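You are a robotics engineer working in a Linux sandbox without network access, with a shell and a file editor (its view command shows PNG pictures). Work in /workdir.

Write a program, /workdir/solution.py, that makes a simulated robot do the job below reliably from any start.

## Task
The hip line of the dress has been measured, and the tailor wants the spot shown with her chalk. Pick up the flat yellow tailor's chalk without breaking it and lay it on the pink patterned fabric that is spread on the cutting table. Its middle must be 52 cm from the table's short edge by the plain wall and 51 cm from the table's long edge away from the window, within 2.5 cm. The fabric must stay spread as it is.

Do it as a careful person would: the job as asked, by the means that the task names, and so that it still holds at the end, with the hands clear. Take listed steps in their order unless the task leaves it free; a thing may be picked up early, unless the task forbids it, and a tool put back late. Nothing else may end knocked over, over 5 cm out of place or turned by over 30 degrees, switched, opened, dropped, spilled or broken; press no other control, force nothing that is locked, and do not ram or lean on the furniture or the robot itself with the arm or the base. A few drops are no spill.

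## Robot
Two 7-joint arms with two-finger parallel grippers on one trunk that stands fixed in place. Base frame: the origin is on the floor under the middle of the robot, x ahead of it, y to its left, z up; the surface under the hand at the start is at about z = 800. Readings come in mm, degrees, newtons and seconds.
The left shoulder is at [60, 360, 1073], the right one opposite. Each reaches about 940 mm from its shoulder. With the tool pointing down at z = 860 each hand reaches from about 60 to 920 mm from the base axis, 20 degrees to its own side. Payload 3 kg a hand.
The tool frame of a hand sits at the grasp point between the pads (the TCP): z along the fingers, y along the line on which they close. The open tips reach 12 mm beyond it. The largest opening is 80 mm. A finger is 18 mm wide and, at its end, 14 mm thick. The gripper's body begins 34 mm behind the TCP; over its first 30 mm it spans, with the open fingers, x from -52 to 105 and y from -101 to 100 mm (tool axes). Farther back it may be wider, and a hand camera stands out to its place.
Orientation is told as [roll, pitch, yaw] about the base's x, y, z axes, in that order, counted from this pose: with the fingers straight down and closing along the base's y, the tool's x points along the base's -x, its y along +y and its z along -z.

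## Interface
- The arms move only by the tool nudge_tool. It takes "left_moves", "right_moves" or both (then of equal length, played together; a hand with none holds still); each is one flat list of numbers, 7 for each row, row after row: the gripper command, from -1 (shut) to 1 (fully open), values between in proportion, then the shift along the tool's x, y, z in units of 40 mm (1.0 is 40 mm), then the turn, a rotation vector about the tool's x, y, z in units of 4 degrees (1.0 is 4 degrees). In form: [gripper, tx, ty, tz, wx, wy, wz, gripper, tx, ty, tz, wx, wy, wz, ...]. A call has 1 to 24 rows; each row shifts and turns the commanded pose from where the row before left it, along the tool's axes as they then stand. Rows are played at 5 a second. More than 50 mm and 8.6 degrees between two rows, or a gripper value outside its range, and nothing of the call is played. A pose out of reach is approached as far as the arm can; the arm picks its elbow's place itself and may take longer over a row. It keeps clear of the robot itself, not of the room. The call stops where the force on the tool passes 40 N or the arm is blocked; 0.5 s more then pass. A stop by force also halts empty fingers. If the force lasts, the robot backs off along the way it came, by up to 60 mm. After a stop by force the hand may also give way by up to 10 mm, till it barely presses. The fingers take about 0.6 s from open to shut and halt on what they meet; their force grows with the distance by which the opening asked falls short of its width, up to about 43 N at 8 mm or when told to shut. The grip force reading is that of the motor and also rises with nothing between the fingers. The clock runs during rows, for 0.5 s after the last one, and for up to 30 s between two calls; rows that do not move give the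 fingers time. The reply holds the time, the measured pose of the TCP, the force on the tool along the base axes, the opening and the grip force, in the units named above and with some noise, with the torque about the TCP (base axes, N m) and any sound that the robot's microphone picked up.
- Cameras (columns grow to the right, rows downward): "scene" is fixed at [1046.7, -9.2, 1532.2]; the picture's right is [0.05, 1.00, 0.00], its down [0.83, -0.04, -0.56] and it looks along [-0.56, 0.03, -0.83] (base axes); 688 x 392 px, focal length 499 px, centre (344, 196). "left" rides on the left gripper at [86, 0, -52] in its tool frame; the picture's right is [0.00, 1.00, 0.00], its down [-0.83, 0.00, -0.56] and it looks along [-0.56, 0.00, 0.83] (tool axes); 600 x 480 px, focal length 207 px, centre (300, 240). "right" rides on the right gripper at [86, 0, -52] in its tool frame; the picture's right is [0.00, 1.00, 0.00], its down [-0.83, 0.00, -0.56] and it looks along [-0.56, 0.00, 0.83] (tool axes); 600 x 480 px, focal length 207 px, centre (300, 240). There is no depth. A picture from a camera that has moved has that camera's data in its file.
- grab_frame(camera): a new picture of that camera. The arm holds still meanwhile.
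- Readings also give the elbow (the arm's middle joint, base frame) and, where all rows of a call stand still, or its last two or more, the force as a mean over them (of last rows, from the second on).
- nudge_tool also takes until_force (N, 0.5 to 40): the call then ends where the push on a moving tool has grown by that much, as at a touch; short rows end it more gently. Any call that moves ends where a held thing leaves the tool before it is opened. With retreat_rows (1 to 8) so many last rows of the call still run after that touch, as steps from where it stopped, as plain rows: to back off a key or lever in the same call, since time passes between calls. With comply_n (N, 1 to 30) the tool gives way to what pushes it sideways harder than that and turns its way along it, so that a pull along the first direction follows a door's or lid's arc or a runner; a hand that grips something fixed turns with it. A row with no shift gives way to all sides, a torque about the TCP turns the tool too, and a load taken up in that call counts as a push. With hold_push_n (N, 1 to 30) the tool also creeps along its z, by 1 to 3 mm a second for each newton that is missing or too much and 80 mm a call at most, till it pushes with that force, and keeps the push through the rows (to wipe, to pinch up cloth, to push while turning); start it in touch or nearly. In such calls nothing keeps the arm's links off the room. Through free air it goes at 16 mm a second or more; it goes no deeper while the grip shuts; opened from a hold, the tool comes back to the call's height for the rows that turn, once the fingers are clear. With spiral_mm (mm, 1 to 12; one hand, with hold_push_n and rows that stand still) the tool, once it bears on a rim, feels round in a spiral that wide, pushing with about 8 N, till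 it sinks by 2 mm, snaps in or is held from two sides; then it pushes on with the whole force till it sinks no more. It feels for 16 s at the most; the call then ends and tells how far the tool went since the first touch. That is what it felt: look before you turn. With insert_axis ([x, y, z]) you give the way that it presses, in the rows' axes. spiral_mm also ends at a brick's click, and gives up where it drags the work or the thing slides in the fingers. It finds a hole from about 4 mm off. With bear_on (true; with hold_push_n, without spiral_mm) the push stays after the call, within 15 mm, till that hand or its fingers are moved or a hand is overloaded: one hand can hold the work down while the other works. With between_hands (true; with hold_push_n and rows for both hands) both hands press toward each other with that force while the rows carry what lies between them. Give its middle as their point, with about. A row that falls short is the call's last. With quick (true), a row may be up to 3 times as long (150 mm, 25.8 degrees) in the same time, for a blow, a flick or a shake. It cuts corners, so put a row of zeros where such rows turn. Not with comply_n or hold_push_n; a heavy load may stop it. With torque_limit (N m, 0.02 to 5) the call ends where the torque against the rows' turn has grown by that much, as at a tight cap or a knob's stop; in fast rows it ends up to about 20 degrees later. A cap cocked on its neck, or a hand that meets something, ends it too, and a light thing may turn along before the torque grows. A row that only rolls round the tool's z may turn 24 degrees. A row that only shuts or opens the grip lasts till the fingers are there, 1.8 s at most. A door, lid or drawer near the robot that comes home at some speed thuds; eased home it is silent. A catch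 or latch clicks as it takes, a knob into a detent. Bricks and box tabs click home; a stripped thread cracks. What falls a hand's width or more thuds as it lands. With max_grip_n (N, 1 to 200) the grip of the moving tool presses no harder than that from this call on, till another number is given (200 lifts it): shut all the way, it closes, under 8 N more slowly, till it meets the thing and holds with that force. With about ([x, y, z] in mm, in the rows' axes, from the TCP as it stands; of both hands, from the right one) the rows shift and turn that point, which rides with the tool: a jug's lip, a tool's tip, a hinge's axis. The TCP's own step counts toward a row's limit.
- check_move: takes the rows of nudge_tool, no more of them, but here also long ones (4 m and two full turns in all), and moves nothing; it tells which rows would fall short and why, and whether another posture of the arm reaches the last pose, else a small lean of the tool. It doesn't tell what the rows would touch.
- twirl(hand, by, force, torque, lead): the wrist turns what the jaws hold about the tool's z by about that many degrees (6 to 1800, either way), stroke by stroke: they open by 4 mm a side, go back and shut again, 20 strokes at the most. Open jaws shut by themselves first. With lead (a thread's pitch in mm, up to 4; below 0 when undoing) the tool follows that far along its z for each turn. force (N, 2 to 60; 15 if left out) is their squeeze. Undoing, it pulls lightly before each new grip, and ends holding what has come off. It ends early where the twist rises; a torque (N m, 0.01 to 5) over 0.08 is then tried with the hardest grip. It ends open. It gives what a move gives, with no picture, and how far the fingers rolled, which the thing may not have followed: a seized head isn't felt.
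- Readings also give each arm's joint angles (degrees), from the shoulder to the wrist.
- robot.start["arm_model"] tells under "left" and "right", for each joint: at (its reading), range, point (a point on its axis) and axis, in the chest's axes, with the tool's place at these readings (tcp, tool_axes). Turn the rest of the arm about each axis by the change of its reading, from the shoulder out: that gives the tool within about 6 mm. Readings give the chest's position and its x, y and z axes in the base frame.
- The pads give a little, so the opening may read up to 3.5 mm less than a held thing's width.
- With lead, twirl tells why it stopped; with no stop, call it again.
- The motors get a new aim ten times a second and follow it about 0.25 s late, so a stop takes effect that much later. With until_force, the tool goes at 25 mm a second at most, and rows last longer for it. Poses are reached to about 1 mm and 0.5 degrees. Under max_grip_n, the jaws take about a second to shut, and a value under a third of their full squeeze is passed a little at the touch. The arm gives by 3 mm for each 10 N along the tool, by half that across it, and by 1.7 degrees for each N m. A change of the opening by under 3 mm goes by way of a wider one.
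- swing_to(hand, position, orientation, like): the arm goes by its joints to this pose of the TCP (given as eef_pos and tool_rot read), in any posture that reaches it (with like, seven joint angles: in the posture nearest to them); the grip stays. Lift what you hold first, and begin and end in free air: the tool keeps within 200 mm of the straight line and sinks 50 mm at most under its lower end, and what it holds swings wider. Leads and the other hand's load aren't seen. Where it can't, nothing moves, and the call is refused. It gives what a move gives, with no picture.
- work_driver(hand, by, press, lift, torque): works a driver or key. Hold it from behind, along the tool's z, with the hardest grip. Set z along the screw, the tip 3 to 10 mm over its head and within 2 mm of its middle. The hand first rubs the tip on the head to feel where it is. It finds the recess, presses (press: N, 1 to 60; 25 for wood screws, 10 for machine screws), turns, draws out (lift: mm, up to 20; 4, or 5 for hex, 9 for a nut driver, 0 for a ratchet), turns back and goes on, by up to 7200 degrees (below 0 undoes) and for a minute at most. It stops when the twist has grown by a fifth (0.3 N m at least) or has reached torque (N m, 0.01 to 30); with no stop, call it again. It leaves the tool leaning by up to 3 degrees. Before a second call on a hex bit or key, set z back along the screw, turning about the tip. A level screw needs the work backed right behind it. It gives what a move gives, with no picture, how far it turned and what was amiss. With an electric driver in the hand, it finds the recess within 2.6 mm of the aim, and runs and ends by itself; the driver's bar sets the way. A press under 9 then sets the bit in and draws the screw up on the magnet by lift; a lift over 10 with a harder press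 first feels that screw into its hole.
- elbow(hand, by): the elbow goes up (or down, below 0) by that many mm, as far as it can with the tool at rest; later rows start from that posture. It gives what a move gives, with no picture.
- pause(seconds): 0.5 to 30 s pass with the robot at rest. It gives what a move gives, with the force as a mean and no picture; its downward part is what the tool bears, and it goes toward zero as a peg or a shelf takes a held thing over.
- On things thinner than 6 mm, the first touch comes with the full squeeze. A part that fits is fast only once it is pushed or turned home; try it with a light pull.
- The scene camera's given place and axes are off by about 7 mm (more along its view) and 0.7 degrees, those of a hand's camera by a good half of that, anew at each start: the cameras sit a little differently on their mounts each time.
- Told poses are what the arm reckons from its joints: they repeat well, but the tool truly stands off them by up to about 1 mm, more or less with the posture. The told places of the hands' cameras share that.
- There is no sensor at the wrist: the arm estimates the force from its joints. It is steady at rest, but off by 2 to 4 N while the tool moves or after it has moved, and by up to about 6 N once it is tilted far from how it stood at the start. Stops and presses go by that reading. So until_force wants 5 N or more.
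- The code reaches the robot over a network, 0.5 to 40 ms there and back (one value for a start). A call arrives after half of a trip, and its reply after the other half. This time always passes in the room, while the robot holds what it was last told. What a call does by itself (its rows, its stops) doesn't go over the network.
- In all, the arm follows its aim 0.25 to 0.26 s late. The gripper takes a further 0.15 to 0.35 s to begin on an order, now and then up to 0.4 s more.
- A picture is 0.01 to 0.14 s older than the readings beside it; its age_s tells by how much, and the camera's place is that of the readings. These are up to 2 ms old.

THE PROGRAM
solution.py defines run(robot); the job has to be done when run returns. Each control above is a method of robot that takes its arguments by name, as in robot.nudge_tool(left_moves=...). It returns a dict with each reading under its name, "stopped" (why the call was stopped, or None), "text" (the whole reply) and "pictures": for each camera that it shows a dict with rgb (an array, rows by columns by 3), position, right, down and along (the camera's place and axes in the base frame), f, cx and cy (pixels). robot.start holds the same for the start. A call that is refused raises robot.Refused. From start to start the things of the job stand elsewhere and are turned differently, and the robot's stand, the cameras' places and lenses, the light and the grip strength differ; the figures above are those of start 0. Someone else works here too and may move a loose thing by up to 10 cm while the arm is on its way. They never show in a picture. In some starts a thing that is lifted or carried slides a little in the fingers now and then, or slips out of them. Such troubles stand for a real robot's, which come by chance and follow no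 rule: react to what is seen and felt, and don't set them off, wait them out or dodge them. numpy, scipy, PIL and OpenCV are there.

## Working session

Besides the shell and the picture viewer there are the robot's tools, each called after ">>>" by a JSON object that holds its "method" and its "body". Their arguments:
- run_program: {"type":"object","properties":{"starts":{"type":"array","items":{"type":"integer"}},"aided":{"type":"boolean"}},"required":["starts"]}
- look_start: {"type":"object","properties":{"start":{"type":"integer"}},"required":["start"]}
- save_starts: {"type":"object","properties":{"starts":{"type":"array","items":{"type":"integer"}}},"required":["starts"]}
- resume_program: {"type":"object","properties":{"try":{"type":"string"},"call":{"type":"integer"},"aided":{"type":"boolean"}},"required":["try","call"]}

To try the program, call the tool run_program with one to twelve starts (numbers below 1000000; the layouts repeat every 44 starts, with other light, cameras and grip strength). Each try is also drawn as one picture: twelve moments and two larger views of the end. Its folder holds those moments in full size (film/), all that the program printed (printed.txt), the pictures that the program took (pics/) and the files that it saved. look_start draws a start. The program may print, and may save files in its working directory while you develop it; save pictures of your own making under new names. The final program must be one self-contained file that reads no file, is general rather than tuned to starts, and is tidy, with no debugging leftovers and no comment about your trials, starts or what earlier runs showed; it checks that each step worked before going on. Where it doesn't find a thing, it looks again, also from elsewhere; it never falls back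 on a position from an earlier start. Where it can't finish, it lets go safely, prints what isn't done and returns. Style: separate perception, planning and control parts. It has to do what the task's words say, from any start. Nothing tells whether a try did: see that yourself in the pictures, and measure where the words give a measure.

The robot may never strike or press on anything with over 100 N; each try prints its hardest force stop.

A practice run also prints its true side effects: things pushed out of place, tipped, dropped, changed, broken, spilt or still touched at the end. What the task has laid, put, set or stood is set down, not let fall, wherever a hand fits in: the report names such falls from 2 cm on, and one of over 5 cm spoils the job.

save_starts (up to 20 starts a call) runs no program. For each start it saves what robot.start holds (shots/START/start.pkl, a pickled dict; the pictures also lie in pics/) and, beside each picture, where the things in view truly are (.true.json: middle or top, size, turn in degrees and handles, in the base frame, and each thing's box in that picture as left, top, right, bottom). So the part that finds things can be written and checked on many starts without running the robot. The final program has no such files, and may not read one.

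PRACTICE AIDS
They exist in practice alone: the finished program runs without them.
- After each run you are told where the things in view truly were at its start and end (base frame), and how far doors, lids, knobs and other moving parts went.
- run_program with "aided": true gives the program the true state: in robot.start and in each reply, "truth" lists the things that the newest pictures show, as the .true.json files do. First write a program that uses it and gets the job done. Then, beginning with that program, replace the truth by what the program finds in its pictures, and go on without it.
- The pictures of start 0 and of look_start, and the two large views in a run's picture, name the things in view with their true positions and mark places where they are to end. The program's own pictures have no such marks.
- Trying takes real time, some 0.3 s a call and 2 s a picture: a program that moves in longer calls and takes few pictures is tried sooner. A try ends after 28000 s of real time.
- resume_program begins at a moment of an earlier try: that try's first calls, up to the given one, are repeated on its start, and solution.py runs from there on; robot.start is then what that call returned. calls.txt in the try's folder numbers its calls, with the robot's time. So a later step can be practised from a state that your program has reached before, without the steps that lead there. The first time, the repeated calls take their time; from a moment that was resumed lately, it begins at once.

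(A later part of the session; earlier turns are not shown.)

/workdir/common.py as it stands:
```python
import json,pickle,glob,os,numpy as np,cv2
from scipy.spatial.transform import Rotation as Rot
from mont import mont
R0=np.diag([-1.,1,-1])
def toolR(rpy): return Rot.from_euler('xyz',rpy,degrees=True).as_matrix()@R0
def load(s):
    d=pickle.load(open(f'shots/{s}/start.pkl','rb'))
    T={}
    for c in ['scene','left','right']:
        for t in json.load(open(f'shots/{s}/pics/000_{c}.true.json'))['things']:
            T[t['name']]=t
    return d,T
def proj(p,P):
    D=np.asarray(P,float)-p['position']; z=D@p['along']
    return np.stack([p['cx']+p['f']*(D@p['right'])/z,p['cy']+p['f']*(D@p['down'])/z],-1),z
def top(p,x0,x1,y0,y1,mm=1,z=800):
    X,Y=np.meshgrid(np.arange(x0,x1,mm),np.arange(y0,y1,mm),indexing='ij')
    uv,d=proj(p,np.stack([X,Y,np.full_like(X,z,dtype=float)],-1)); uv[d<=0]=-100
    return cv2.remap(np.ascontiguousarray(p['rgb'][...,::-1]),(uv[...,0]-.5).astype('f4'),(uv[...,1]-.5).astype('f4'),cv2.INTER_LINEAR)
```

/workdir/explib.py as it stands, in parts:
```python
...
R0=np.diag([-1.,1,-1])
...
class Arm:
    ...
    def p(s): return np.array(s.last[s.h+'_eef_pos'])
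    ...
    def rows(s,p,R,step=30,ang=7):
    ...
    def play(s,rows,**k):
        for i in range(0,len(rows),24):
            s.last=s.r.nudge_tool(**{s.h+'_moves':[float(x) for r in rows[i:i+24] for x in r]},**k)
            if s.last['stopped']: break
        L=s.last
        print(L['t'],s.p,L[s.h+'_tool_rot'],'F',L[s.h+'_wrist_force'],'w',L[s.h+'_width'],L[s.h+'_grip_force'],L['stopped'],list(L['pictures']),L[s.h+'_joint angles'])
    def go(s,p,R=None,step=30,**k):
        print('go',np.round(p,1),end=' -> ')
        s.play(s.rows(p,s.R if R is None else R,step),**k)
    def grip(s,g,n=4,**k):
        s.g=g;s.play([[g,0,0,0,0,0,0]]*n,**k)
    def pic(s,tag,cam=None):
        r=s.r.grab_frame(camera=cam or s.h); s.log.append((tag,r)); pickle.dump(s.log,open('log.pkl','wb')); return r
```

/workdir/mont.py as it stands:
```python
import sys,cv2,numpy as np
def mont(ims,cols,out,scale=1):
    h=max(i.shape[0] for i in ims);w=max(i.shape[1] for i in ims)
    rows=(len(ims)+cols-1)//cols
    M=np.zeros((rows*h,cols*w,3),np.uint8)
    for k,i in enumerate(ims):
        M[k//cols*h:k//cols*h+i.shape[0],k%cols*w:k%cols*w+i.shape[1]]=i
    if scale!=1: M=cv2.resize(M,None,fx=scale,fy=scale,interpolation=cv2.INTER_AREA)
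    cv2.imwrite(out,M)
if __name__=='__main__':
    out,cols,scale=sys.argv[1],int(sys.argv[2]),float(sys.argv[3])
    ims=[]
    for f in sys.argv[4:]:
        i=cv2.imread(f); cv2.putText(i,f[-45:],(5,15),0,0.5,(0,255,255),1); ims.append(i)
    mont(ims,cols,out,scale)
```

View /workdir/pics/m1.png

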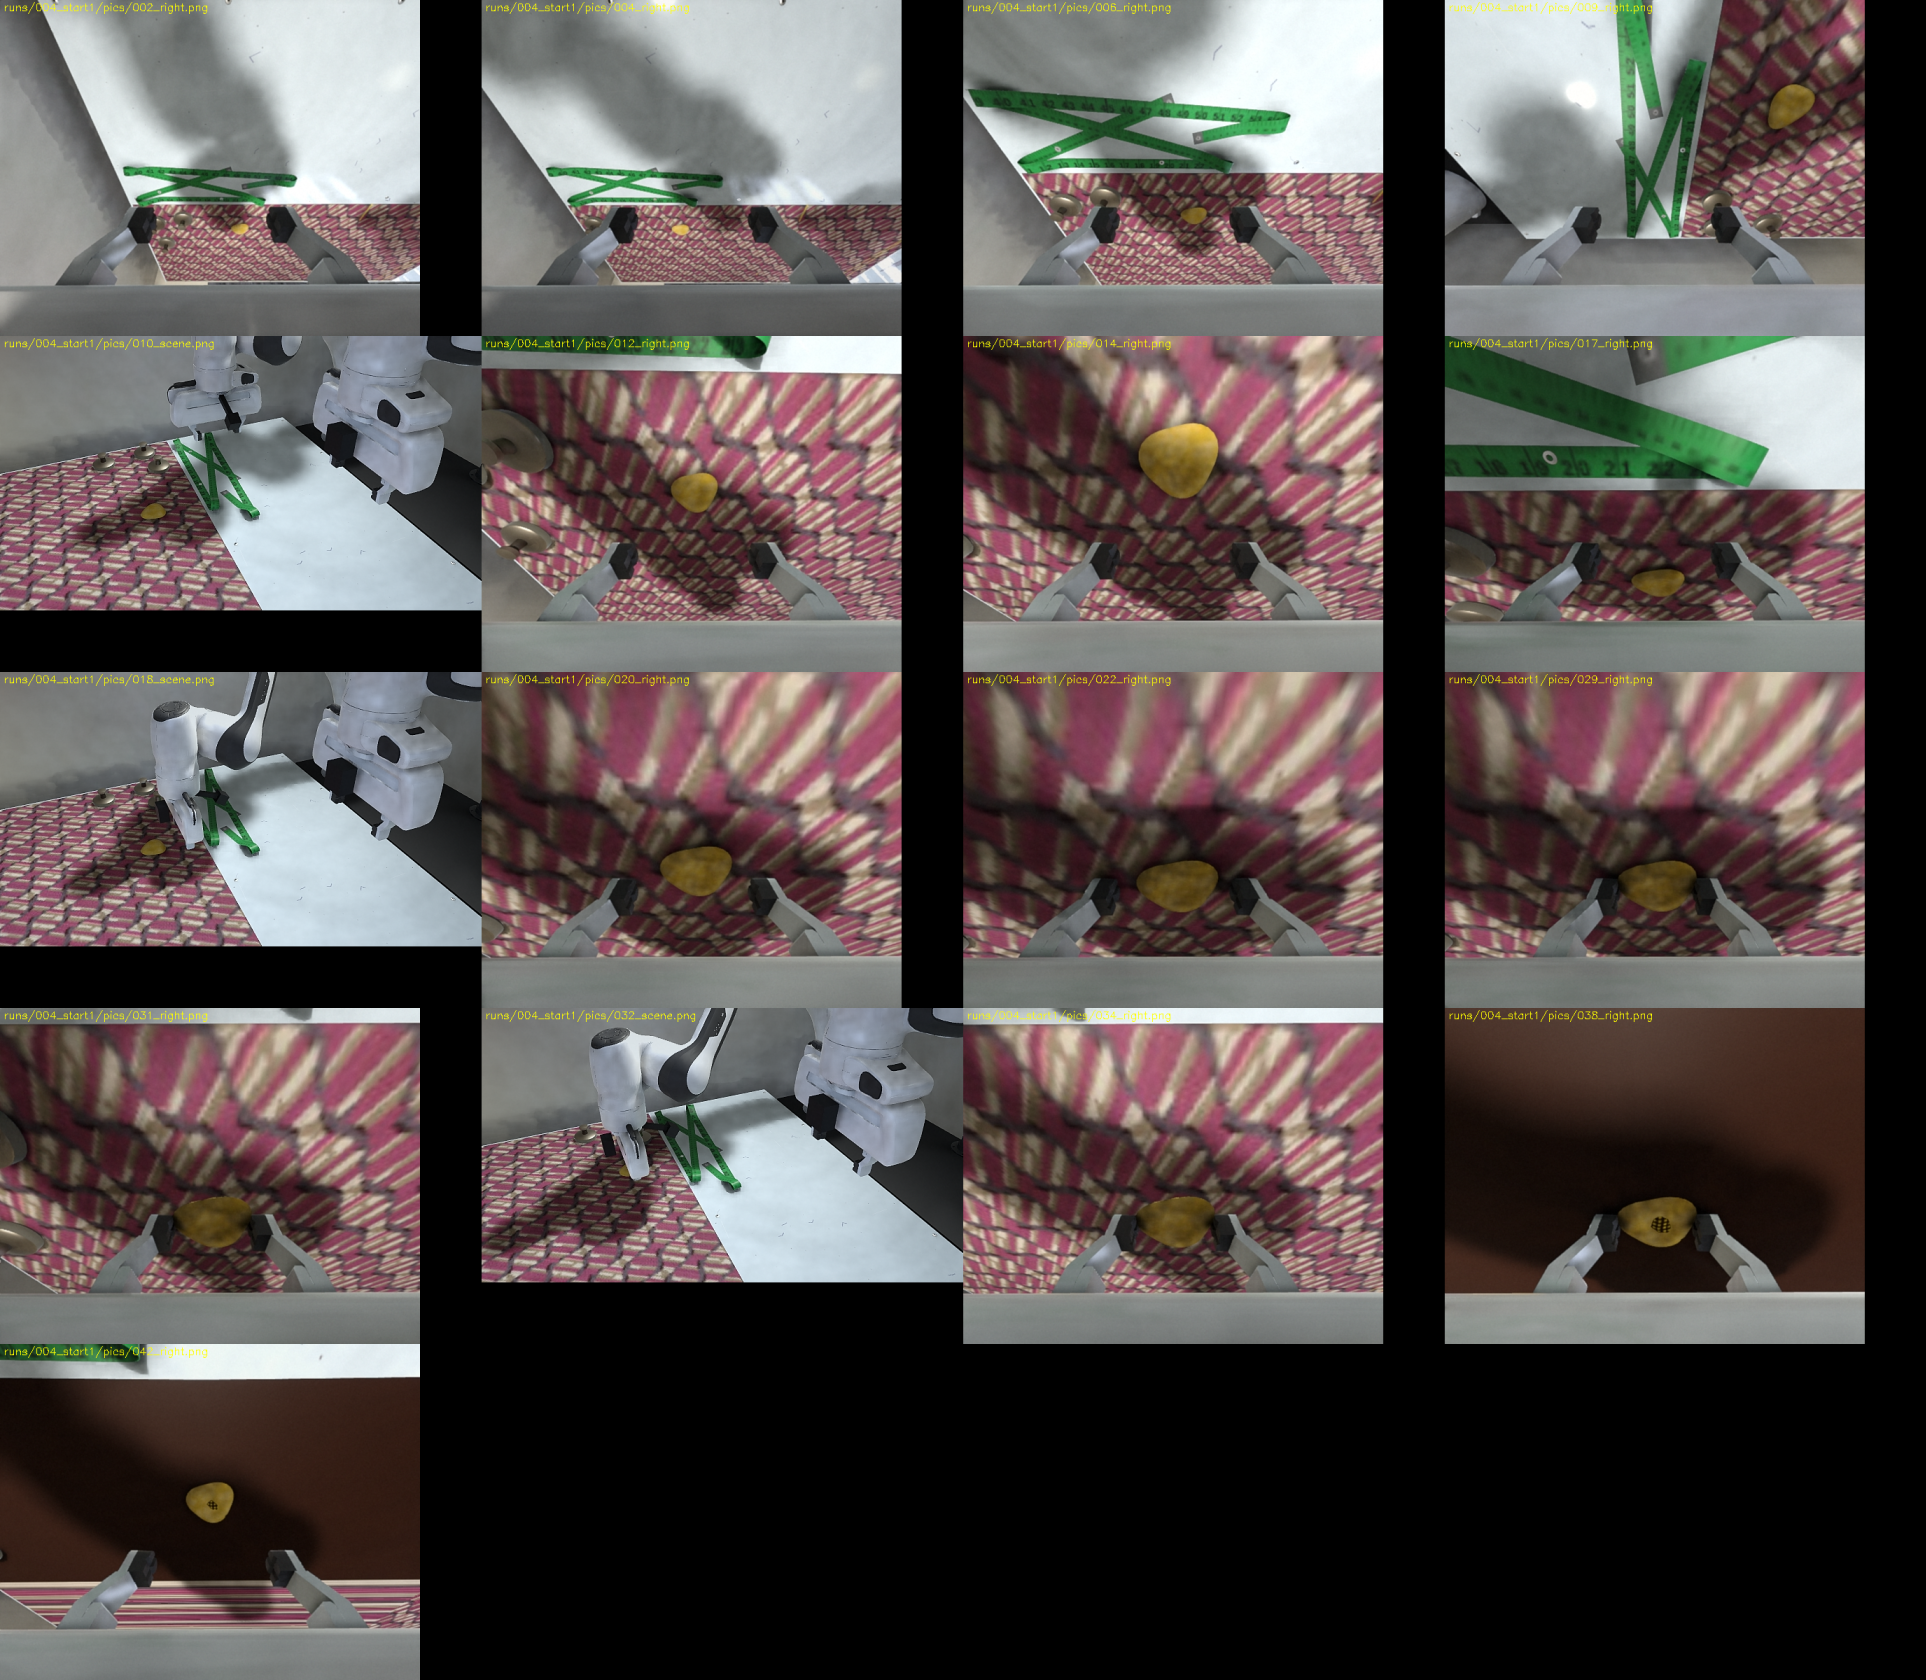

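View /workdir/runs/004_start1/film.png

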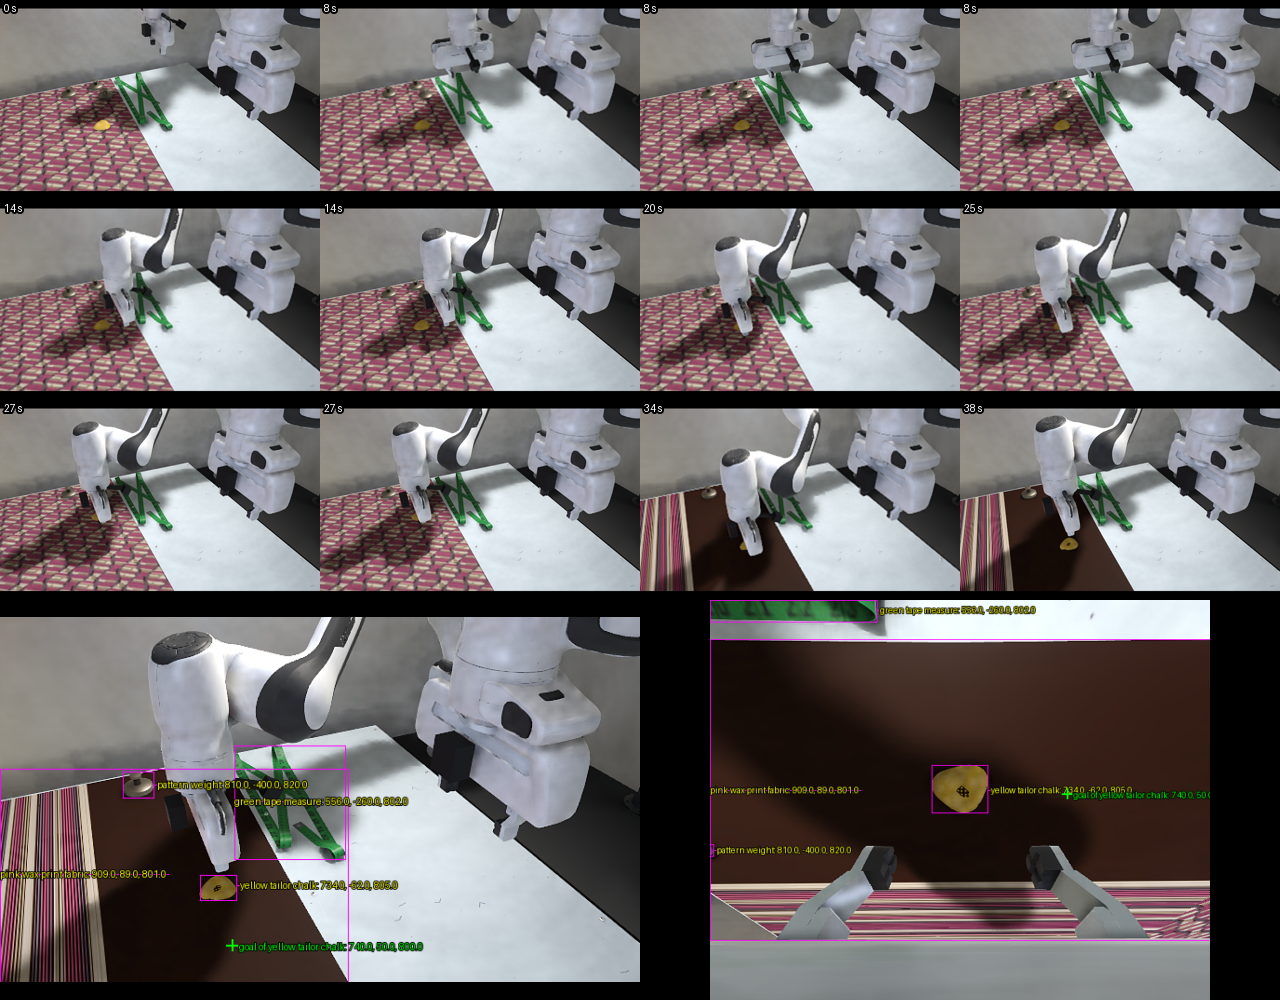

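```bash
cd /workdir; python3 -c "
from common import *
L=pickle.load(open('runs/004_start1/log.pkl','rb'))
print(L[0][1].keys())
for tag,r in L:
    for t in r['truth']:
        if 'fabric' in t['name']: print(tag,t)
def crop(f,x,y,w=70,k=4):
    i=cv2.imread(f); return cv2.resize(i[y-w:y+w,x-w:x+w],(560,560),interpolation=cv2.INTER_CUBIC)
P='runs/004_start1/pics/'
mont([crop(P+'038_right.png',305,310,110),crop(P+'042_right.png',300,225,50),crop(P+'034_right.png',305,310,110),crop('shots/0/pics/000_scene.png',305,330,35),crop('shots/13/pics/000_scene.png',218,315,35),crop('shots/7/pics/000_scene.png',285,295,35)],3,'pics/m1.png')
for s in range(20):
    d,T=load(s); print(s,T.get('pink wax print fabric'))
"
```

```text
dict_keys(['stopped', 'text', 'taken', 'truth', 'pictures'])
h1 {'name': 'pink wax print fabric', 'centre': [909.0, 90.0, 801.0], 'corners': [[1187.0, -466.0, 800.0], [1187.0, 647.0, 800.0], [624.0, 647.0, 800.0], [624.0, -466.0, 800.0]], 'top_z': 802.0, 'own_corners': [[1187.0, -466.0, 800.0], [1187.0, 647.0, 800.0], [1185.0, 647.0, 801.0], [1185.0, -466.0, 801.0]], 'lies_open': 0.5}
h2 {'name': 'pink wax print fabric', 'centre': [909.0, 90.0, 801.0], 'corners': [[1187.0, -466.0, 800.0], [1187.0, 647.0, 800.0], [624.0, 647.0, 800.0], [624.0, -466.0, 800.0]], 'top_z': 802.0, 'own_corners': [[1187.0, -466.0, 800.0], [1187.0, 647.0, 800.0], [1185.0, 647.0, 801.0], [1185.0, -466.0, 801.0]], 'lies_open': 0.5}
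h3 {'name': 'pink wax print fabric', 'centre': [909.0, 90.0, 801.0], 'corners': [[1187.0, -466.0, 800.0], [1187.0, 647.0, 800.0], [624.0, 647.0, 800.0], [624.0, -466.0, 800.0]], 'top_z': 802.0, 'own_corners': [[1187.0, -466.0, 800.0], [1187.0, 647.0, 800.0], [1185.0, 647.0, 801.0], [1185.0, -466.0, 801.0]], 'lies_open': 0.5}
h3 {'name': 'pink wax print fabric', 'centre': [909.0, 90.0, 801.0], 'corners': [[1187.0, -466.0, 800.0], [1187.0, 647.0, 800.0], [624.0, 647.0, 800.0], [624.0, -466.0, 800.0]], 'top_z': 802.0, 'own_corners': [[1187.0, -466.0, 800.0], [1187.0, 647.0, 800.0], [1185.0, 647.0, 801.0], [1185.0, -466.0, 801.0]], 'lies_open': 0.5}
h4 {'name': 'pink wax print fabric', 'centre': [909.0, 90.0, 801.0], 'corners': [[1187.0, -466.0, 800.0], [1187.0, 647.0, 800.0], [624.0, 647.0, 800.0], [624.0, -466.0, 800.0]], 'top_z': 802.0, 'own_corners': [[1187.0, -466.0, 800.0], [1187.0, 647.0, 800.0], [1185.0, 647.0, 801.0], [1185.0, -466.0, 801.0]], 'lies_open': 0.5}
t {'name': 'pink wax print fabric', 'centre': [909.0, 90.0, 801.0], 'corners': [[1187.0, -466.0, 800.0], [1187.0, 647.0, 800.0], [624.0, 647.0, 800.0], [624.0, -466.0, 800.0]], 'top_z': 802.0, 'own_corners': [[1187.0, -466.0, 800.0], [1187.0, 647.0, 800.0], [1185.0, 647.0, 801.0], [1185.0, -466.0, 801.0]], 'lies_open': 0.5}
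g {'name': 'pink wax print fabric', 'centre': [909.0, 90.0, 801.0], 'corners': [[1187.0, -466.0, 800.0], [1187.0, 647.0, 800.0], [624.0, 647.0, 800.0], [624.0, -466.0, 800.0]], 'top_z': 802.0, 'own_corners': [[1187.0, -466.0, 800.0], [1187.0, 647.0, 800.0], [1185.0, 647.0, 801.0], [1185.0, -466.0, 801.0]], 'lies_open': 0.5}
l {'name': 'pink wax print fabric', 'centre': [909.0, 90.0, 801.0], 'corners': [[1187.0, -466.0, 800.0], [1187.0, 647.0, 800.0], [624.0, 647.0, 800.0], [624.0, -466.0, 800.0]], 'top_z': 802.0, 'own_corners': [[1187.0, -466.0, 800.0], [1187.0, 647.0, 800.0], [1185.0, 647.0, 801.0], [1185.0, -466.0, 801.0]], 'lies_open': 0.5}
l {'name': 'pink wax print fabric', 'centre': [909.0, 90.0, 801.0], 'corners': [[1187.0, -466.0, 800.0], [1187.0, 647.0, 800.0], [624.0, 647.0, 800.0], [624.0, -466.0, 800.0]], 'top_z': 802.0, 'own_corners': [[1187.0, -466.0, 800.0], [1187.0, 647.0, 800.0], [1185.0, 647.0, 801.0], [1185.0, -466.0, 801.0]], 'lies_open': 0.5}
l {'name': 'pink wax print fabric', 'centre': [909.0, 90.0, 801.0], 'corners': [[1187.0, -466.0, 800.0], [1187.0, 647.0, 800.0], [624.0, 647.0, 800.0], [624.0, -466.0, 800.0]], 'top_z': 802.0, 'own_corners': [[1187.0, -466.0, 800.0], [1187.0, 647.0, 800.0], [1185.0, 647.0, 801.0], [1185.0, -466.0, 801.0]], 'lies_open': 0.5}
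l {'name': 'pink wax print fabric', 'centre': [909.0, 89.0, 801.0], 'corners': [[1186.0, -466.0, 800.0], [1186.0, 645.0, 800.0], [623.0, 643.0, 800.0], [624.0, -466.0, 800.0]], 'top_z': 809.0, 'own_corners': [[1186.0, -466.0, 800.0], [1186.0, 645.0, 800.0], [1183.0, 645.0, 801.0], [1184.0, -466.0, 801.0]], 'lies_open': 0.5}
e {'name': 'pink wax print fabric', 'centre': [909.0, 89.0, 801.0], 'corners': [[1187.0, -466.0, 800.0], [1186.0, 645.0, 800.0], [623.0, 644.0, 800.0], [624.0, -466.0, 800.0]], 'top_z': 809.0, 'own_corners': [[1187.0, -466.0, 800.0], [1186.0, 645.0, 800.0], [1183.0, 645.0, 801.0], [1184.0, -466.0, 801.0]], 'lies_open': 0.5}
0 {'name': 'pink wax print fabric', 'centre': [859.0, 90.0, 801.0], 'corners': [[1137.0, -466.0, 800.0], [1137.0, 647.0, 800.0], [574.0, 647.0, 800.0], [574.0, -466.0, 800.0]], 'top_z': 803.0, 'own_corners': [[1137.0, -466.0, 800.0], [1137.0, 647.0, 800.0], [1135.0, 647.0, 801.0], [1135.0, -466.0, 801.0]], 'lies_open': 0.5, 'box': [117, 175, 600, 383]}
1 None
2 {'name': 'pink wax print fabric', 'centre': [909.0, 40.0, 801.0], 'corners': [[1187.0, -516.0, 800.0], [1187.0, 597.0, 800.0], [624.0, 597.0, 800.0], [624.0, -516.0, 800.0]], 'top_z': 802.0, 'own_corners': [[1187.0, -516.0, 800.0], [1187.0, 597.0, 800.0], [1185.0, 597.0, 801.0], [1185.0, -516.0, 801.0]], 'lies_open': 0.5, 'box': [155, 215, 600, 386]}
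3 {'name': 'pink wax print fabric', 'centre': [909.0, 90.0, 801.0], 'corners': [[1187.0, -466.0, 800.0], [1187.0, 647.0, 800.0], [624.0, 647.0, 800.0], [624.0, -466.0, 800.0]], 'top_z': 802.0, 'own_corners': [[1187.0, -466.0, 800.0], [1187.0, 647.0, 800.0], [1185.0, 647.0, 801.0], [1185.0, -466.0, 801.0]], 'lies_open': 0.5, 'box': [224, 203, 600, 362]}
4 None
5 {'name': 'pink wax print fabric', 'centre': [859.0, 90.0, 801.0], 'corners': [[1137.0, -466.0, 800.0], [1137.0, 647.0, 800.0], [574.0, 647.0, 800.0], [574.0, -466.0, 800.0]], 'top_z': 802.0, 'own_corners': [[1137.0, -466.0, 800.0], [1137.0, 647.0, 800.0], [1135.0, 647.0, 801.0], [1135.0, -466.0, 801.0]], 'lies_open': 0.5, 'box': [125, 133, 600, 367]}
6 None
7 {'name': 'pink wax print fabric', 'centre': [909.0, 90.0, 801.0], 'corners': [[1187.0, -466.0, 800.0], [1187.0, 647.0, 800.0], [624.0, 647.0, 800.0], [624.0, -466.0, 800.0]], 'top_z': 802.0, 'own_corners': [[1187.0, -466.0, 800.0], [1187.0, 647.0, 800.0], [1185.0, 647.0, 801.0], [1185.0, -466.0, 801.0]], 'lies_open': 0.5, 'box': [103, 197, 600, 368]}
8 {'name': 'pink wax print fabric', 'centre': [959.0, 90.0, 801.0], 'corners': [[1237.0, -466.0, 800.0], [1237.0, 647.0, 800.0], [674.0, 647.0, 800.0], [674.0, -466.0, 800.0]], 'top_z': 802.0, 'own_corners': [[1237.0, -466.0, 800.0], [1237.0, 647.0, 800.0], [1235.0, 647.0, 801.0], [1235.0, -466.0, 801.0]], 'lies_open': 0.5, 'box': [194, 245, 600, 386]}
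9 {'name': 'pink wax print fabric', 'centre': [909.0, 90.0, 801.0], 'corners': [[1187.0, -466.0, 800.0], [1187.0, 647.0, 800.0], [624.0, 647.0, 800.0], [624.0, -466.0, 800.0]], 'top_z': 802.0, 'own_corners': [[1187.0, -466.0, 800.0], [1187.0, 647.0, 800.0], [1185.0, 647.0, 801.0], [1185.0, -466.0, 801.0]], 'lies_open': 0.5, 'box': [210, 205, 600, 374]}
10 {'name': 'pink wax print fabric', 'centre': [909.0, 40.0, 801.0], 'corners': [[1187.0, -516.0, 800.0], [1187.0, 597.0, 800.0], [624.0, 597.0, 800.0], [624.0, -516.0, 800.0]], 'top_z': 802.0, 'own_corners': [[1187.0, -516.0, 800.0], [1187.0, 597.0, 800.0], [1185.0, 597.0, 801.0], [1185.0, -516.0, 801.0]], 'lies_open': 0.5, 'box': [170, 266, 600, 400]}
11 {'name': 'pink wax print fabric', 'centre': [859.0, 90.0, 801.0], 'corners': [[1137.0, -466.0, 800.0], [1137.0, 647.0, 800.0], [574.0, 647.0, 800.0], [574.0, -466.0, 800.0]], 'top_z': 802.0, 'own_corners': [[1137.0, -466.0, 800.0], [1137.0, 647.0, 800.0], [1135.0, 647.0, 801.0], [1135.0, -466.0, 801.0]], 'lies_open': 0.5, 'box': [182, 148, 600, 372]}
12 {'name': 'pink wax print fabric', 'centre': [909.0, 41.0, 801.0], 'corners': [[1187.0, -516.0, 800.0], [1187.0, 597.0, 800.0], [624.0, 597.0, 800.0], [624.0, -516.0, 800.0]], 'top_z': 802.0, 'own_corners': [[1187.0, -516.0, 800.0], [1187.0, 597.0, 800.0], [1185.0, 597.0, 801.0], [1185.0, -516.0, 801.0]], 'lies_open': 0.5, 'box': [172, 211, 600, 370]}
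13 None
14 {'name': 'pink wax print fabric', 'centre': [959.0, 90.0, 801.0], 'corners': [[1237.0, -466.0, 800.0], [1237.0, 647.0, 800.0], [674.0, 647.0, 800.0], [674.0, -466.0, 800.0]], 'top_z': 802.0, 'own_corners': [[1237.0, -466.0, 800.0], [1237.0, 647.0, 800.0], [1235.0, 647.0, 801.0], [1235.0, -466.0, 801.0]], 'lies_open': 0.5, 'box': [109, 209, 600, 381]}
15 None
16 None
17 {'name': 'pink wax print fabric', 'centre': [859.0, 91.0, 801.0], 'corners': [[1137.0, -466.0, 800.0], [1137.0, 647.0, 800.0], [574.0, 647.0, 800.0], [574.0, -466.0, 800.0]], 'top_z': 802.0, 'own_corners': [[1137.0, -466.0, 800.0], [1137.0, 647.0, 800.0], [1135.0, 647.0, 801.0], [1135.0, -466.0, 801.0]], 'lies_open': 0.5, 'box': [177, 156, 600, 355]}
18 None
19 None
```

View /workdir/pics/m1.png

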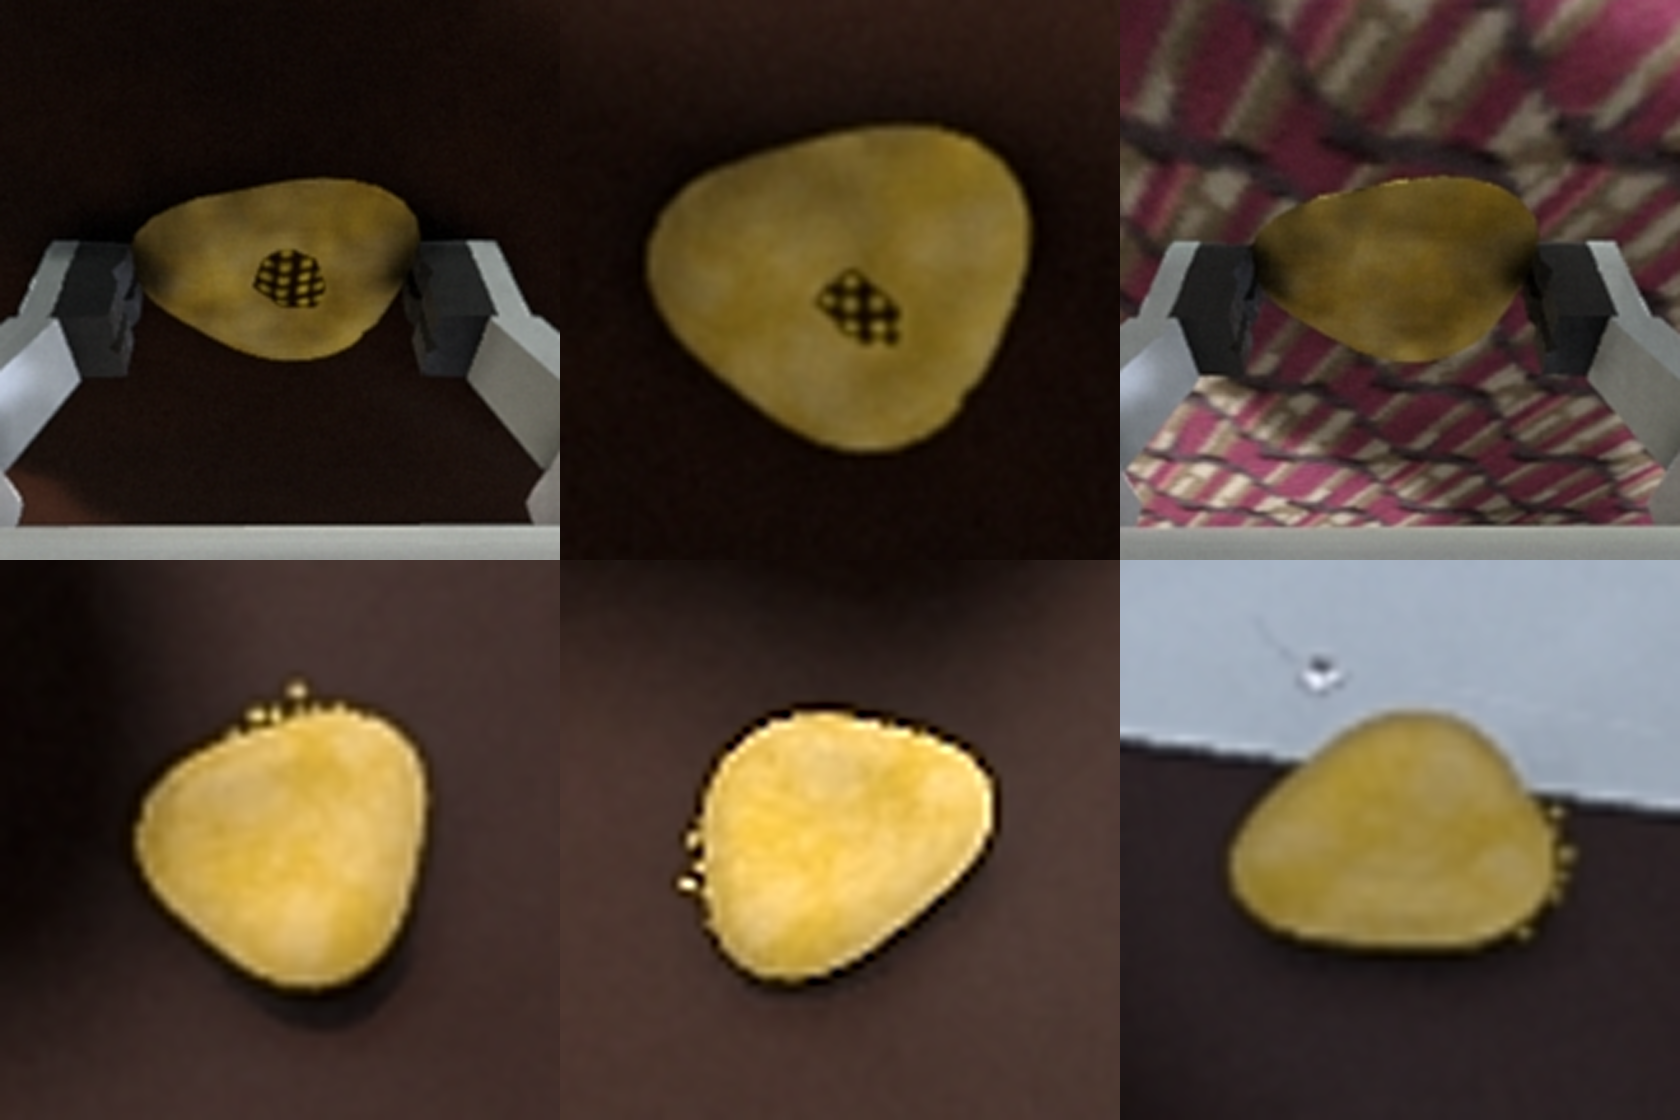

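```bash
cd /workdir; cat explib.py > solution.py; cat >> solution.py <<'E'
def lean(yaw,t): return Rot.from_euler('z',yaw,degrees=True).as_matrix()@Rot.from_euler('y',t,degrees=True).as_matrix()@R0
def T(r,n): return ([t for t in r['truth'] if n in t['name']] or [None])[0]
def run(robot):
    a=Arm(robot,'right'); l=Arm(robot,'left')
    a.log.append(('start',robot.start))
    ch=T(robot.start,'chalk')
    l.go([430,400,1050],step=40)
    for y in (0,60,120,180):
        a.go([430,-230,970],lean(y,0)); a.play([[1,0,0,0,0,0,0]]); r=a.pic('s%d'%y); r['read']=a.last
    a.pic('scene','scene')
    c=np.array(ch['centre']); d=c[:2]-[60,-360]; az=np.degrees(np.arctan2(d[1],d[0])); u=np.r_[d/np.linalg.norm(d),0]
    R=lean(az+180,25)
    a.go(c-70*u+[0,0,110],R); r=a.pic('insp'); r['read']=a.last
    ch=T(r,'chalk'); c=np.array(ch['centre']);print(ch)
    for dd in (0,200):
        q=robot.check_move(right_moves=[float(x) for rr in a.rows(c+dd*u+[0,0,10],R,step=100) for x in rr]); print(q)
    R=lean(az+180,30)
    g=c-4*u
    a.go([g[0],g[1],900],R); r=a.pic('hover'); r['read']=a.last
    ch=T(r,'chalk'); c=np.array(ch['centre']);print(ch); g=c-4*u
    if c[1]<-200: return
    a.go([g[0],g[1],850],R); r=a.pic('hover2'); r['read']=a.last
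    ch=T(r,'chalk'); c=np.array(ch['centre']);print(ch); g=c-4*u
    a.go([g[0],g[1],830],R,step=10); r=a.pic('hover3'); r['read']=a.last
    a.go([g[0],g[1],821],R,step=3)
    a.go(a.p-[0,0,12],step=0.5,until_force=2.5); r=a.pic('t'); r['read']=a.last; print(T(r,'fabric'))
    a.go(a.p+[0,0,1.2])
    a.grip(-1,n=2,max_grip_n=6); r=a.pic('g'); r['read']=a.last;print(T(r,'chalk'))
    z=a.p[2]
    a.go(a.p+[0,0,35],step=8); r=a.pic('l'); r['read']=a.last;print(T(r,'chalk'))
    a.go([740,50,a.p[2]],step=15); r=a.pic('l'); r['read']=a.last;print(T(r,'chalk'))
    a.go([740,50,z+5],step=8)
    a.go([740,50,z+.5],step=0.5,until_force=2.5); r=a.pic('d'); r['read']=a.last;print(T(r,'chalk'),T(r,'fabric'))
    a.grip(1,n=2)
    a.go(a.p+[0,0,80],step=15); r=a.pic('e'); r['read']=a.last;print(T(r,'chalk'),T(r,'fabric'))
E
```

```text
(no output)
```

>>> {"method": "run_program", "body": {"starts": [0,2,3,4,5,7,8,9,10,13,16,18], "aided": true}}

```text
start 0: the program ran to its end; ended at 40 s after 40 calls; force stops 0; side effects: none; picture: runs/005_start0/film.png
truly, at the start (base frame, mm): yellow tailor chalk middle [794.0, -45.0, 806.0], turned 137.0 degrees; cutting table top [785.0, 218.0, 800.0], turned -90.0 degrees; pattern weight middle [630.0, -330.0, 821.0], turned -90.0 degrees; green tape measure middle [506.0, -260.0, 802.0], its own corners [[467.0, -197.0, 800.0], [521.0, -168.0, 800.0], [503.0, -173.0, 800.0], [449.0, -203.0, 800.0]], 97% lying open; pattern weight middle [650.0, -415.0, 820.0], turned -90.0 degrees; pattern weight middle [760.0, -400.0, 820.0], turned -90.0 degrees; pink wax print fabric middle [859.0, 90.0, 801.0], its own corners [[1137.0, -466.0, 800.0], [1137.0, 647.0, 800.0], [1135.0, 647.0, 801.0], [1135.0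, -466.0, 801.0]], 50% lying open
truly, at the end (base frame, mm): yellow tailor chalk middle [742.0, 53.0, 805.0], turned 139.0 degrees; cutting table top [785.0, 218.0, 800.0], turned -90.0 degrees; pink wax print fabric middle [859.0, 90.0, 801.0], its own corners [[1137.0, -466.0, 800.0], [1137.0, 647.0, 800.0], [1135.0, 647.0, 801.0], [1135.0, -466.0, 801.0]], 50% lying open; green tape measure middle [506.0, -260.0, 802.0], its own corners [[467.0, -197.0, 800.0], [521.0, -168.0, 800.0], [503.0, -173.0, 800.0], [449.0, -203.0, 800.0]], 97% lying open; pattern weight middle [630.0, -330.0, 821.0], turned -90.0 degrees
-0.6, -1.2, 1.0] w 80.1 0.0 None [] [28.9, 54.2, -5.7, 85.3, 13.6, 11.2, -188.8]
29.0 [791.1 -46.8 818.1] [0.3, 30.1, -157.0] F [-0.4, -0.8, 0.0] w 53.8 7.6 None [] [28.9, 54.3, -5.8, 85.4, 13.5, 10.7, -188.7]
{'name': 'yellow tailor chalk', 'centre': [794.0, -44.0, 805.0], 'size': [53.0, 55.0, 8.0], 'yaw': 139.0, 'tilt': 0, 'foot_top_z': [801.0, 809.0]}
go [791.1 -46.8 853.1] -> 30.6 [791.1 -47.  852.9] [0.3, 30.1, -157.0] F [1.1, -2.5, -0.1] w 53.8 8.2 None [] [29.1, 50.0, -6.2, 87.4, 12.3, 13.0, -187.8]
{'name': 'yellow tailor chalk', 'centre': [793.0, -44.0, 840.0], 'size': [53.0, 55.0, 8.0], 'yaw': 139.0, 'tilt': 0, 'foot_top_z': [836.0, 844.0]}
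go [740.   50.  852.9] -> 32.8 [739.8  50.1 852.9] [0.3, 30.1, -157.1] F [-0.1, -1.7, -1.1] w 53.8 8.1 None [] [42.8, 50.7, -13.0, 87.4, 11.5, 13.6, -176.2]
{'name': 'yellow tailor chalk', 'centre': [743.0, 53.0, 840.0], 'size': [53.0, 55.0, 8.0], 'yaw': 139.0, 'tilt': 0, 'foot_top_z': [836.0, 844.0]}
go [740.   50.  823.1] -> 34.1 [740.1  50.6 823.4] [0.3, 30.1, -157.0] F [-1.0, -1.8, 1.0] w 53.8 8.6 None [] [41.8, 54.1, -11.9, 85.8, 11.0, 11.5, -175.8]
go [740.   50.  818.6] -> 36.6 [739.2  50.5 818.2] [0.3, 30.1, -157.0] F [-0.2, -1.0, 1.2] w 53.8 8.2 None [] [41.7, 54.6, -11.7, 85.8, 11.0, 11.1, -175.7]
{'name': 'yellow tailor chalk', 'centre': [742.0, 53.0, 805.0], 'size': [53.0, 55.0, 8.0], 'yaw': 139.0, 'tilt': 0, 'foot_top_z': [801.0, 809.0]} {'name': 'pink wax print fabric', 'centre': [859.0, 90.0, 801.0], 'corners': [[1137.0, -466.0, 800.0], [1137.0, 647.0, 800.0], [574.0, 647.0, 800.0], [574.0, -466.0, 800.0]], 'top_z': 802.0, 'own_corners': [[1137.0, -466.0, 800.0], [1137.0, 647.0, 800.0], [1135.0, 647.0, 801.0], [1135.0, -466.0, 801.0]], 'lies_open': 0.5}
38.0 [739.2  50.5 818.2] [0.3, 30.1, -157.0] F [-0.2, -1.0, 1.3] w 79.8 0.1 None [] [41.7, 54.6, -11.7, 85.8, 11.0, 11.1, -175.7]
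go [739.2  50.5 898.2] -> 39.7 [739.3  50.2 897.5] [0.3, 30.0, -157.0] F [-0.8, -0.6, 0.0] w 79.8 0.0 None [] [43.7, 45.7, -14.1, 89.1, 10.7, 17.0, -176.0]
{'name': 'yellow tailor chalk', 'centre': [742.0, 53.0, 805.0], 'size': [53.0, 55.0, 8.0], 'yaw': 139.0, 'tilt': 0, 'foot_top_z': [801.0, 809.0]} {'name': 'pink wax print fabric', 'centre': [859.0, 90.0, 801.0], 'corners': [[1137.0, -466.0, 800.0], [1137.0, 647.0, 800.0], [574.0, 647.0, 800.0], [574.0, -466.0, 800.0]], 'top_z': 802.0, 'own_corners': [[1137.0, -466.0, 800.0], [1137.0, 647.0, 800.0], [1135.0, 647.0, 801.0], [1135.0, -466.0, 801.0]], 'lies_open': 0.5}

start 2: the program ran to its end; ended at 42 s after 40 calls; force stops 0; side effects: none; picture: runs/005_start2/film.png
truly, at the start (base frame, mm): yellow tailor chalk middle [894.0, -139.0, 805.0], turned -6.0 degrees; cutting table top [835.0, 168.0, 800.0], turned -90.0 degrees; green tape measure middle [556.0, -310.0, 802.0], its own corners [[517.0, -247.0, 800.0], [571.0, -219.0, 800.0], [553.0, -223.0, 800.0], [499.0, -254.0, 800.0]], 97% lying open; pattern weight middle [680.0, -380.0, 821.0], turned -90.0 degrees; pattern weight middle [700.0, -465.0, 820.0], turned -90.0 degrees; pattern weight middle [810.0, -450.0, 820.0], turned -90.0 degrees; pink wax print fabric middle [909.0, 40.0, 801.0], its own corners [[1187.0, -516.0, 800.0], [1187.0, 597.0, 800.0], [1185.0, 597.0, 801.0], [1185.0, -516.0, 801.0]], 50% lying open
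truly, at the end (base frame, mm): yellow tailor chalk middle [745.0, 48.0, 805.0], turned -5.0 degrees; cutting table top [835.0, 168.0, 800.0], turned -90.0 degrees; pink wax print fabric middle [909.0, 40.0, 801.0], its own corners [[1187.0, -516.0, 800.0], [1187.0, 597.0, 800.0], [1185.0, 597.0, 801.0], [1185.0, -516.0, 801.0]], 50% lying open; green tape measure middle [556.0, -310.0, 802.0], its own corners [[517.0, -247.0, 800.0], [571.0, -219.0, 800.0], [553.0, -223.0, 800.0], [499.0, -254.0, 800.0]], 97% lying open; pattern weight middle [680.0, -380.0, 821.0], turned -90.0 degrees
, -0.6, 0.6] w 80.0 0.0 None [] [21.2, 67.9, -9.7, 59.3, 16.1, 24.0, -188.2]
29.2 [ 890.1 -140.1  817.8] [0.2, 29.8, -164.9] F [-0.8, -0.6, 0.7] w 52.4 8.4 None [] [21.2, 67.9, -9.7, 59.3, 16.1, 24.0, -188.2]
{'name': 'yellow tailor chalk', 'centre': [895.0, -142.0, 805.0], 'size': [53.0, 55.0, 8.0], 'yaw': -5.0, 'tilt': 1, 'foot_top_z': [801.0, 809.0]}
go [ 890.1 -140.1  852.8] -> 30.8 [ 890.5 -139.9  852.2] [0.2, 29.7, -164.9] F [0.2, 0.1, 0.3] w 52.4 8.6 None [] [21.3, 63.6, -9.8, 62.0, 15.2, 25.7, -187.8]
{'name': 'yellow tailor chalk', 'centre': [895.0, -142.0, 840.0], 'size': [53.0, 55.0, 8.0], 'yaw': -5.0, 'tilt': 1, 'foot_top_z': [835.0, 844.0]}
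go [740.   50.  852.2] -> 34.7 [740.4  51.1 852.2] [0.2, 29.7, -164.9] F [-1.0, -0.6, -0.4] w 52.4 8.2 None [] [49.1, 52.5, -20.5, 86.1, 13.8, 16.1, -167.2]
{'name': 'yellow tailor chalk', 'centre': [745.0, 49.0, 840.0], 'size': [53.0, 55.0, 8.0], 'yaw': -5.0, 'tilt': 1, 'foot_top_z': [835.0, 844.0]}
go [740.   50.  822.8] -> 36.1 [739.8  49.6 822.8] [0.2, 29.8, -164.9] F [0.6, -0.2, -0.8] w 52.4 8.2 None [] [47.9, 55.6, -19.2, 85.1, 13.5, 13.8, -166.7]
go [740.   50.  818.3] -> 38.6 [740.4  49.3 818.6] [0.2, 29.8, -164.9] F [-0.1, -0.9, -0.4] w 52.4 8.1 None [] [47.7, 56.1, -19.0, 84.8, 13.4, 13.6, -166.6]
{'name': 'yellow tailor chalk', 'centre': [745.0, 48.0, 806.0], 'size': [53.0, 55.0, 8.0], 'yaw': -5.0, 'tilt': 1, 'foot_top_z': [802.0, 811.0]} {'name': 'pink wax print fabric', 'centre': [909.0, 40.0, 801.0], 'corners': [[1187.0, -516.0, 800.0], [1187.0, 597.0, 800.0], [624.0, 597.0, 800.0], [624.0, -516.0, 800.0]], 'top_z': 802.0, 'own_corners': [[1187.0, -516.0, 800.0], [1187.0, 597.0, 800.0], [1185.0, 597.0, 801.0], [1185.0, -516.0, 801.0]], 'lies_open': 0.5}
40.0 [740.4  49.4 818.6] [0.2, 29.8, -164.9] F [-0.1, -1.3, -0.2] w 80.0 0.2 None [] [47.7, 56.1, -19.0, 84.8, 13.4, 13.6, -166.6]
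go [740.4  49.4 898.6] -> 41.7 [739.4  50.2 898.4] [0.2, 29.7, -164.9] F [1.0, 0.1, 0.7] w 80.0 0.0 None [] [50.1, 47.3, -21.8, 88.1, 12.6, 19.4, -167.1]
{'name': 'yellow tailor chalk', 'centre': [745.0, 48.0, 805.0], 'size': [53.0, 55.0, 8.0], 'yaw': -5.0, 'tilt': 0, 'foot_top_z': [801.0, 809.0]} {'name': 'pink wax print fabric', 'centre': [909.0, 40.0, 801.0], 'corners': [[1187.0, -516.0, 800.0], [1187.0, 597.0, 800.0], [624.0, 597.0, 800.0], [624.0, -516.0, 800.0]], 'top_z': 802.0, 'own_corners': [[1187.0, -516.0, 800.0], [1187.0, 597.0, 800.0], [1185.0, 597.0, 801.0], [1185.0, -516.0, 801.0]], 'lies_open': 0.5}

start 3: the program ran to its end; ended at 18 s after 20 calls; force stops 0; side effects: none; picture: runs/005_start3/film.png
truly, at the start (base frame, mm): yellow tailor chalk middle [680.0, -253.0, 805.0], turned -153.0 degrees; cutting table top [835.0, 218.0, 800.0], turned -90.0 degrees; green tape measure middle [556.0, -260.0, 802.0], its own corners [[517.0, -197.0, 800.0], [571.0, -169.0, 800.0], [553.0, -173.0, 800.0], [499.0, -204.0, 800.0]], 97% lying open; pattern weight middle [680.0, -330.0, 821.0], turned -90.0 degrees; pattern weight middle [700.0, -415.0, 820.0], turned -90.0 degrees; pattern weight middle [810.0, -400.0, 820.0], turned -90.0 degrees; pink wax print fabric middle [909.0, 90.0, 801.0], its own corners [[1187.0, -466.0, 800.0], [1187.0, 647.0, 800.0], [1185.0, 647.0, 801.0], [1185.0, -466.0, 801.0]], 50% lying open
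truly, at the end (base frame, mm): yellow tailor chalk middle [680.0, -253.0, 805.0], turned -153.0 degrees; cutting table top [835.0, 218.0, 800.0], turned -90.0 degrees; pattern weight middle [680.0, -330.0, 821.0], turned -90.0 degrees; green tape measure middle [556.0, -260.0, 802.0], its own corners [[517.0, -197.0, 800.0], [571.0, -169.0, 800.0], [553.0, -173.0, 800.0], [499.0, -204.0, 800.0]], 97% lying open; pattern weight middle [700.0, -415.0, 820.0], turned -90.0 degrees; pattern weight middle [810.0, -400.0, 820.0], turned -90.0 degrees; pink wax print fabric middle [909.0, 90.0, 801.0], its own corners [[1187.0, -466.0, 800.0], [1187.0, 647.0, 800.0], [1185.0, 647.0, 801.0], [1185.0, -466.0, 801.0]], 50% lying open
ry row is in reach', 'every row is in reach': '', 'truth': [{'name': 'yellow tailor chalk', 'centre': [680.0, -253.0, 805.0], 'size': [53.0, 55.0, 8.0], 'yaw': -153.0, 'tilt': 0, 'foot_top_z': [801.0, 809.0]}, {'name': 'cutting table', 'top': [835.0, 218.0, 800.0], 'size': [1360.0, 690.0], 'yaw': -90.0}, {'name': 'green tape measure', 'centre': [556.0, -260.0, 802.0], 'corners': [[612.0, -441.0, 810.0], [616.0, -109.0, 809.0], [524.0, -49.0, 814.0], [494.0, -443.0, 810.0]], 'top_z': 820.0, 'own_corners': [[517.0, -197.0, 800.0], [571.0, -169.0, 800.0], [553.0, -173.0, 800.0], [499.0, -204.0, 800.0]], 'lies_open': 0.97}, {'name': 'pattern weight', 'centre': [680.0, -330.0, 821.0], 'size': [56.0, 56.0, 39.0], 'yaw': -90.0, 'tilt': 0, 'foot_top_z': [801.0, 840.0]}, {'name': 'pattern weight', 'centre': [700.0, -415.0, 820.0], 'size': [56.0, 56.0, 39.0], 'yaw': -90.0, 'tilt': 0, 'foot_top_z': [801.0, 840.0]}, {'name': 'pattern weight', 'centre': [810.0, -400.0, 820.0], 'size': [56.0, 56.0, 39.0], 'yaw': -90.0, 'tilt': 0, 'foot_top_z': [801.0, 840.0]}],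 'pictures': {}}
{'stopped': None, 'text': 'every row is in reach', 'every row is in reach': '', 'truth': [{'name': 'yellow tailor chalk', 'centre': [680.0, -253.0, 805.0], 'size': [53.0, 55.0, 8.0], 'yaw': -153.0, 'tilt': 0, 'foot_top_z': [801.0, 809.0]}, {'name': 'cutting table', 'top': [835.0, 218.0, 800.0], 'size': [1360.0, 690.0], 'yaw': -90.0}, {'name': 'green tape measure', 'centre': [556.0, -260.0, 802.0], 'corners': [[612.0, -441.0, 810.0], [616.0, -109.0, 809.0], [524.0, -49.0, 814.0], [494.0, -443.0, 810.0]], 'top_z': 820.0, 'own_corners': [[517.0, -197.0, 800.0], [571.0, -169.0, 800.0], [553.0, -173.0, 800.0], [499.0, -204.0, 800.0]], 'lies_open': 0.97}, {'name': 'pattern weight', 'centre': [680.0, -330.0, 821.0], 'size': [56.0, 56.0, 39.0], 'yaw': -90.0, 'tilt': 0, 'foot_top_z': [801.0, 840.0]}, {'name': 'pattern weight', 'centre': [700.0, -415.0, 820.0], 'size': [56.0, 56.0, 39.0], 'yaw': -90.0, 'tilt': 0, 'foot_top_z': [801.0, 840.0]}, {'name': 'pattern weight', 'centre': [810.0, -400.0, 820.0], 'size': [56.0, 56.0, 39.0], 'yaw': -90.0, 'tilt': 0, 'foot_top_z': [801.0, 840.0]}], 'pictures': {}}
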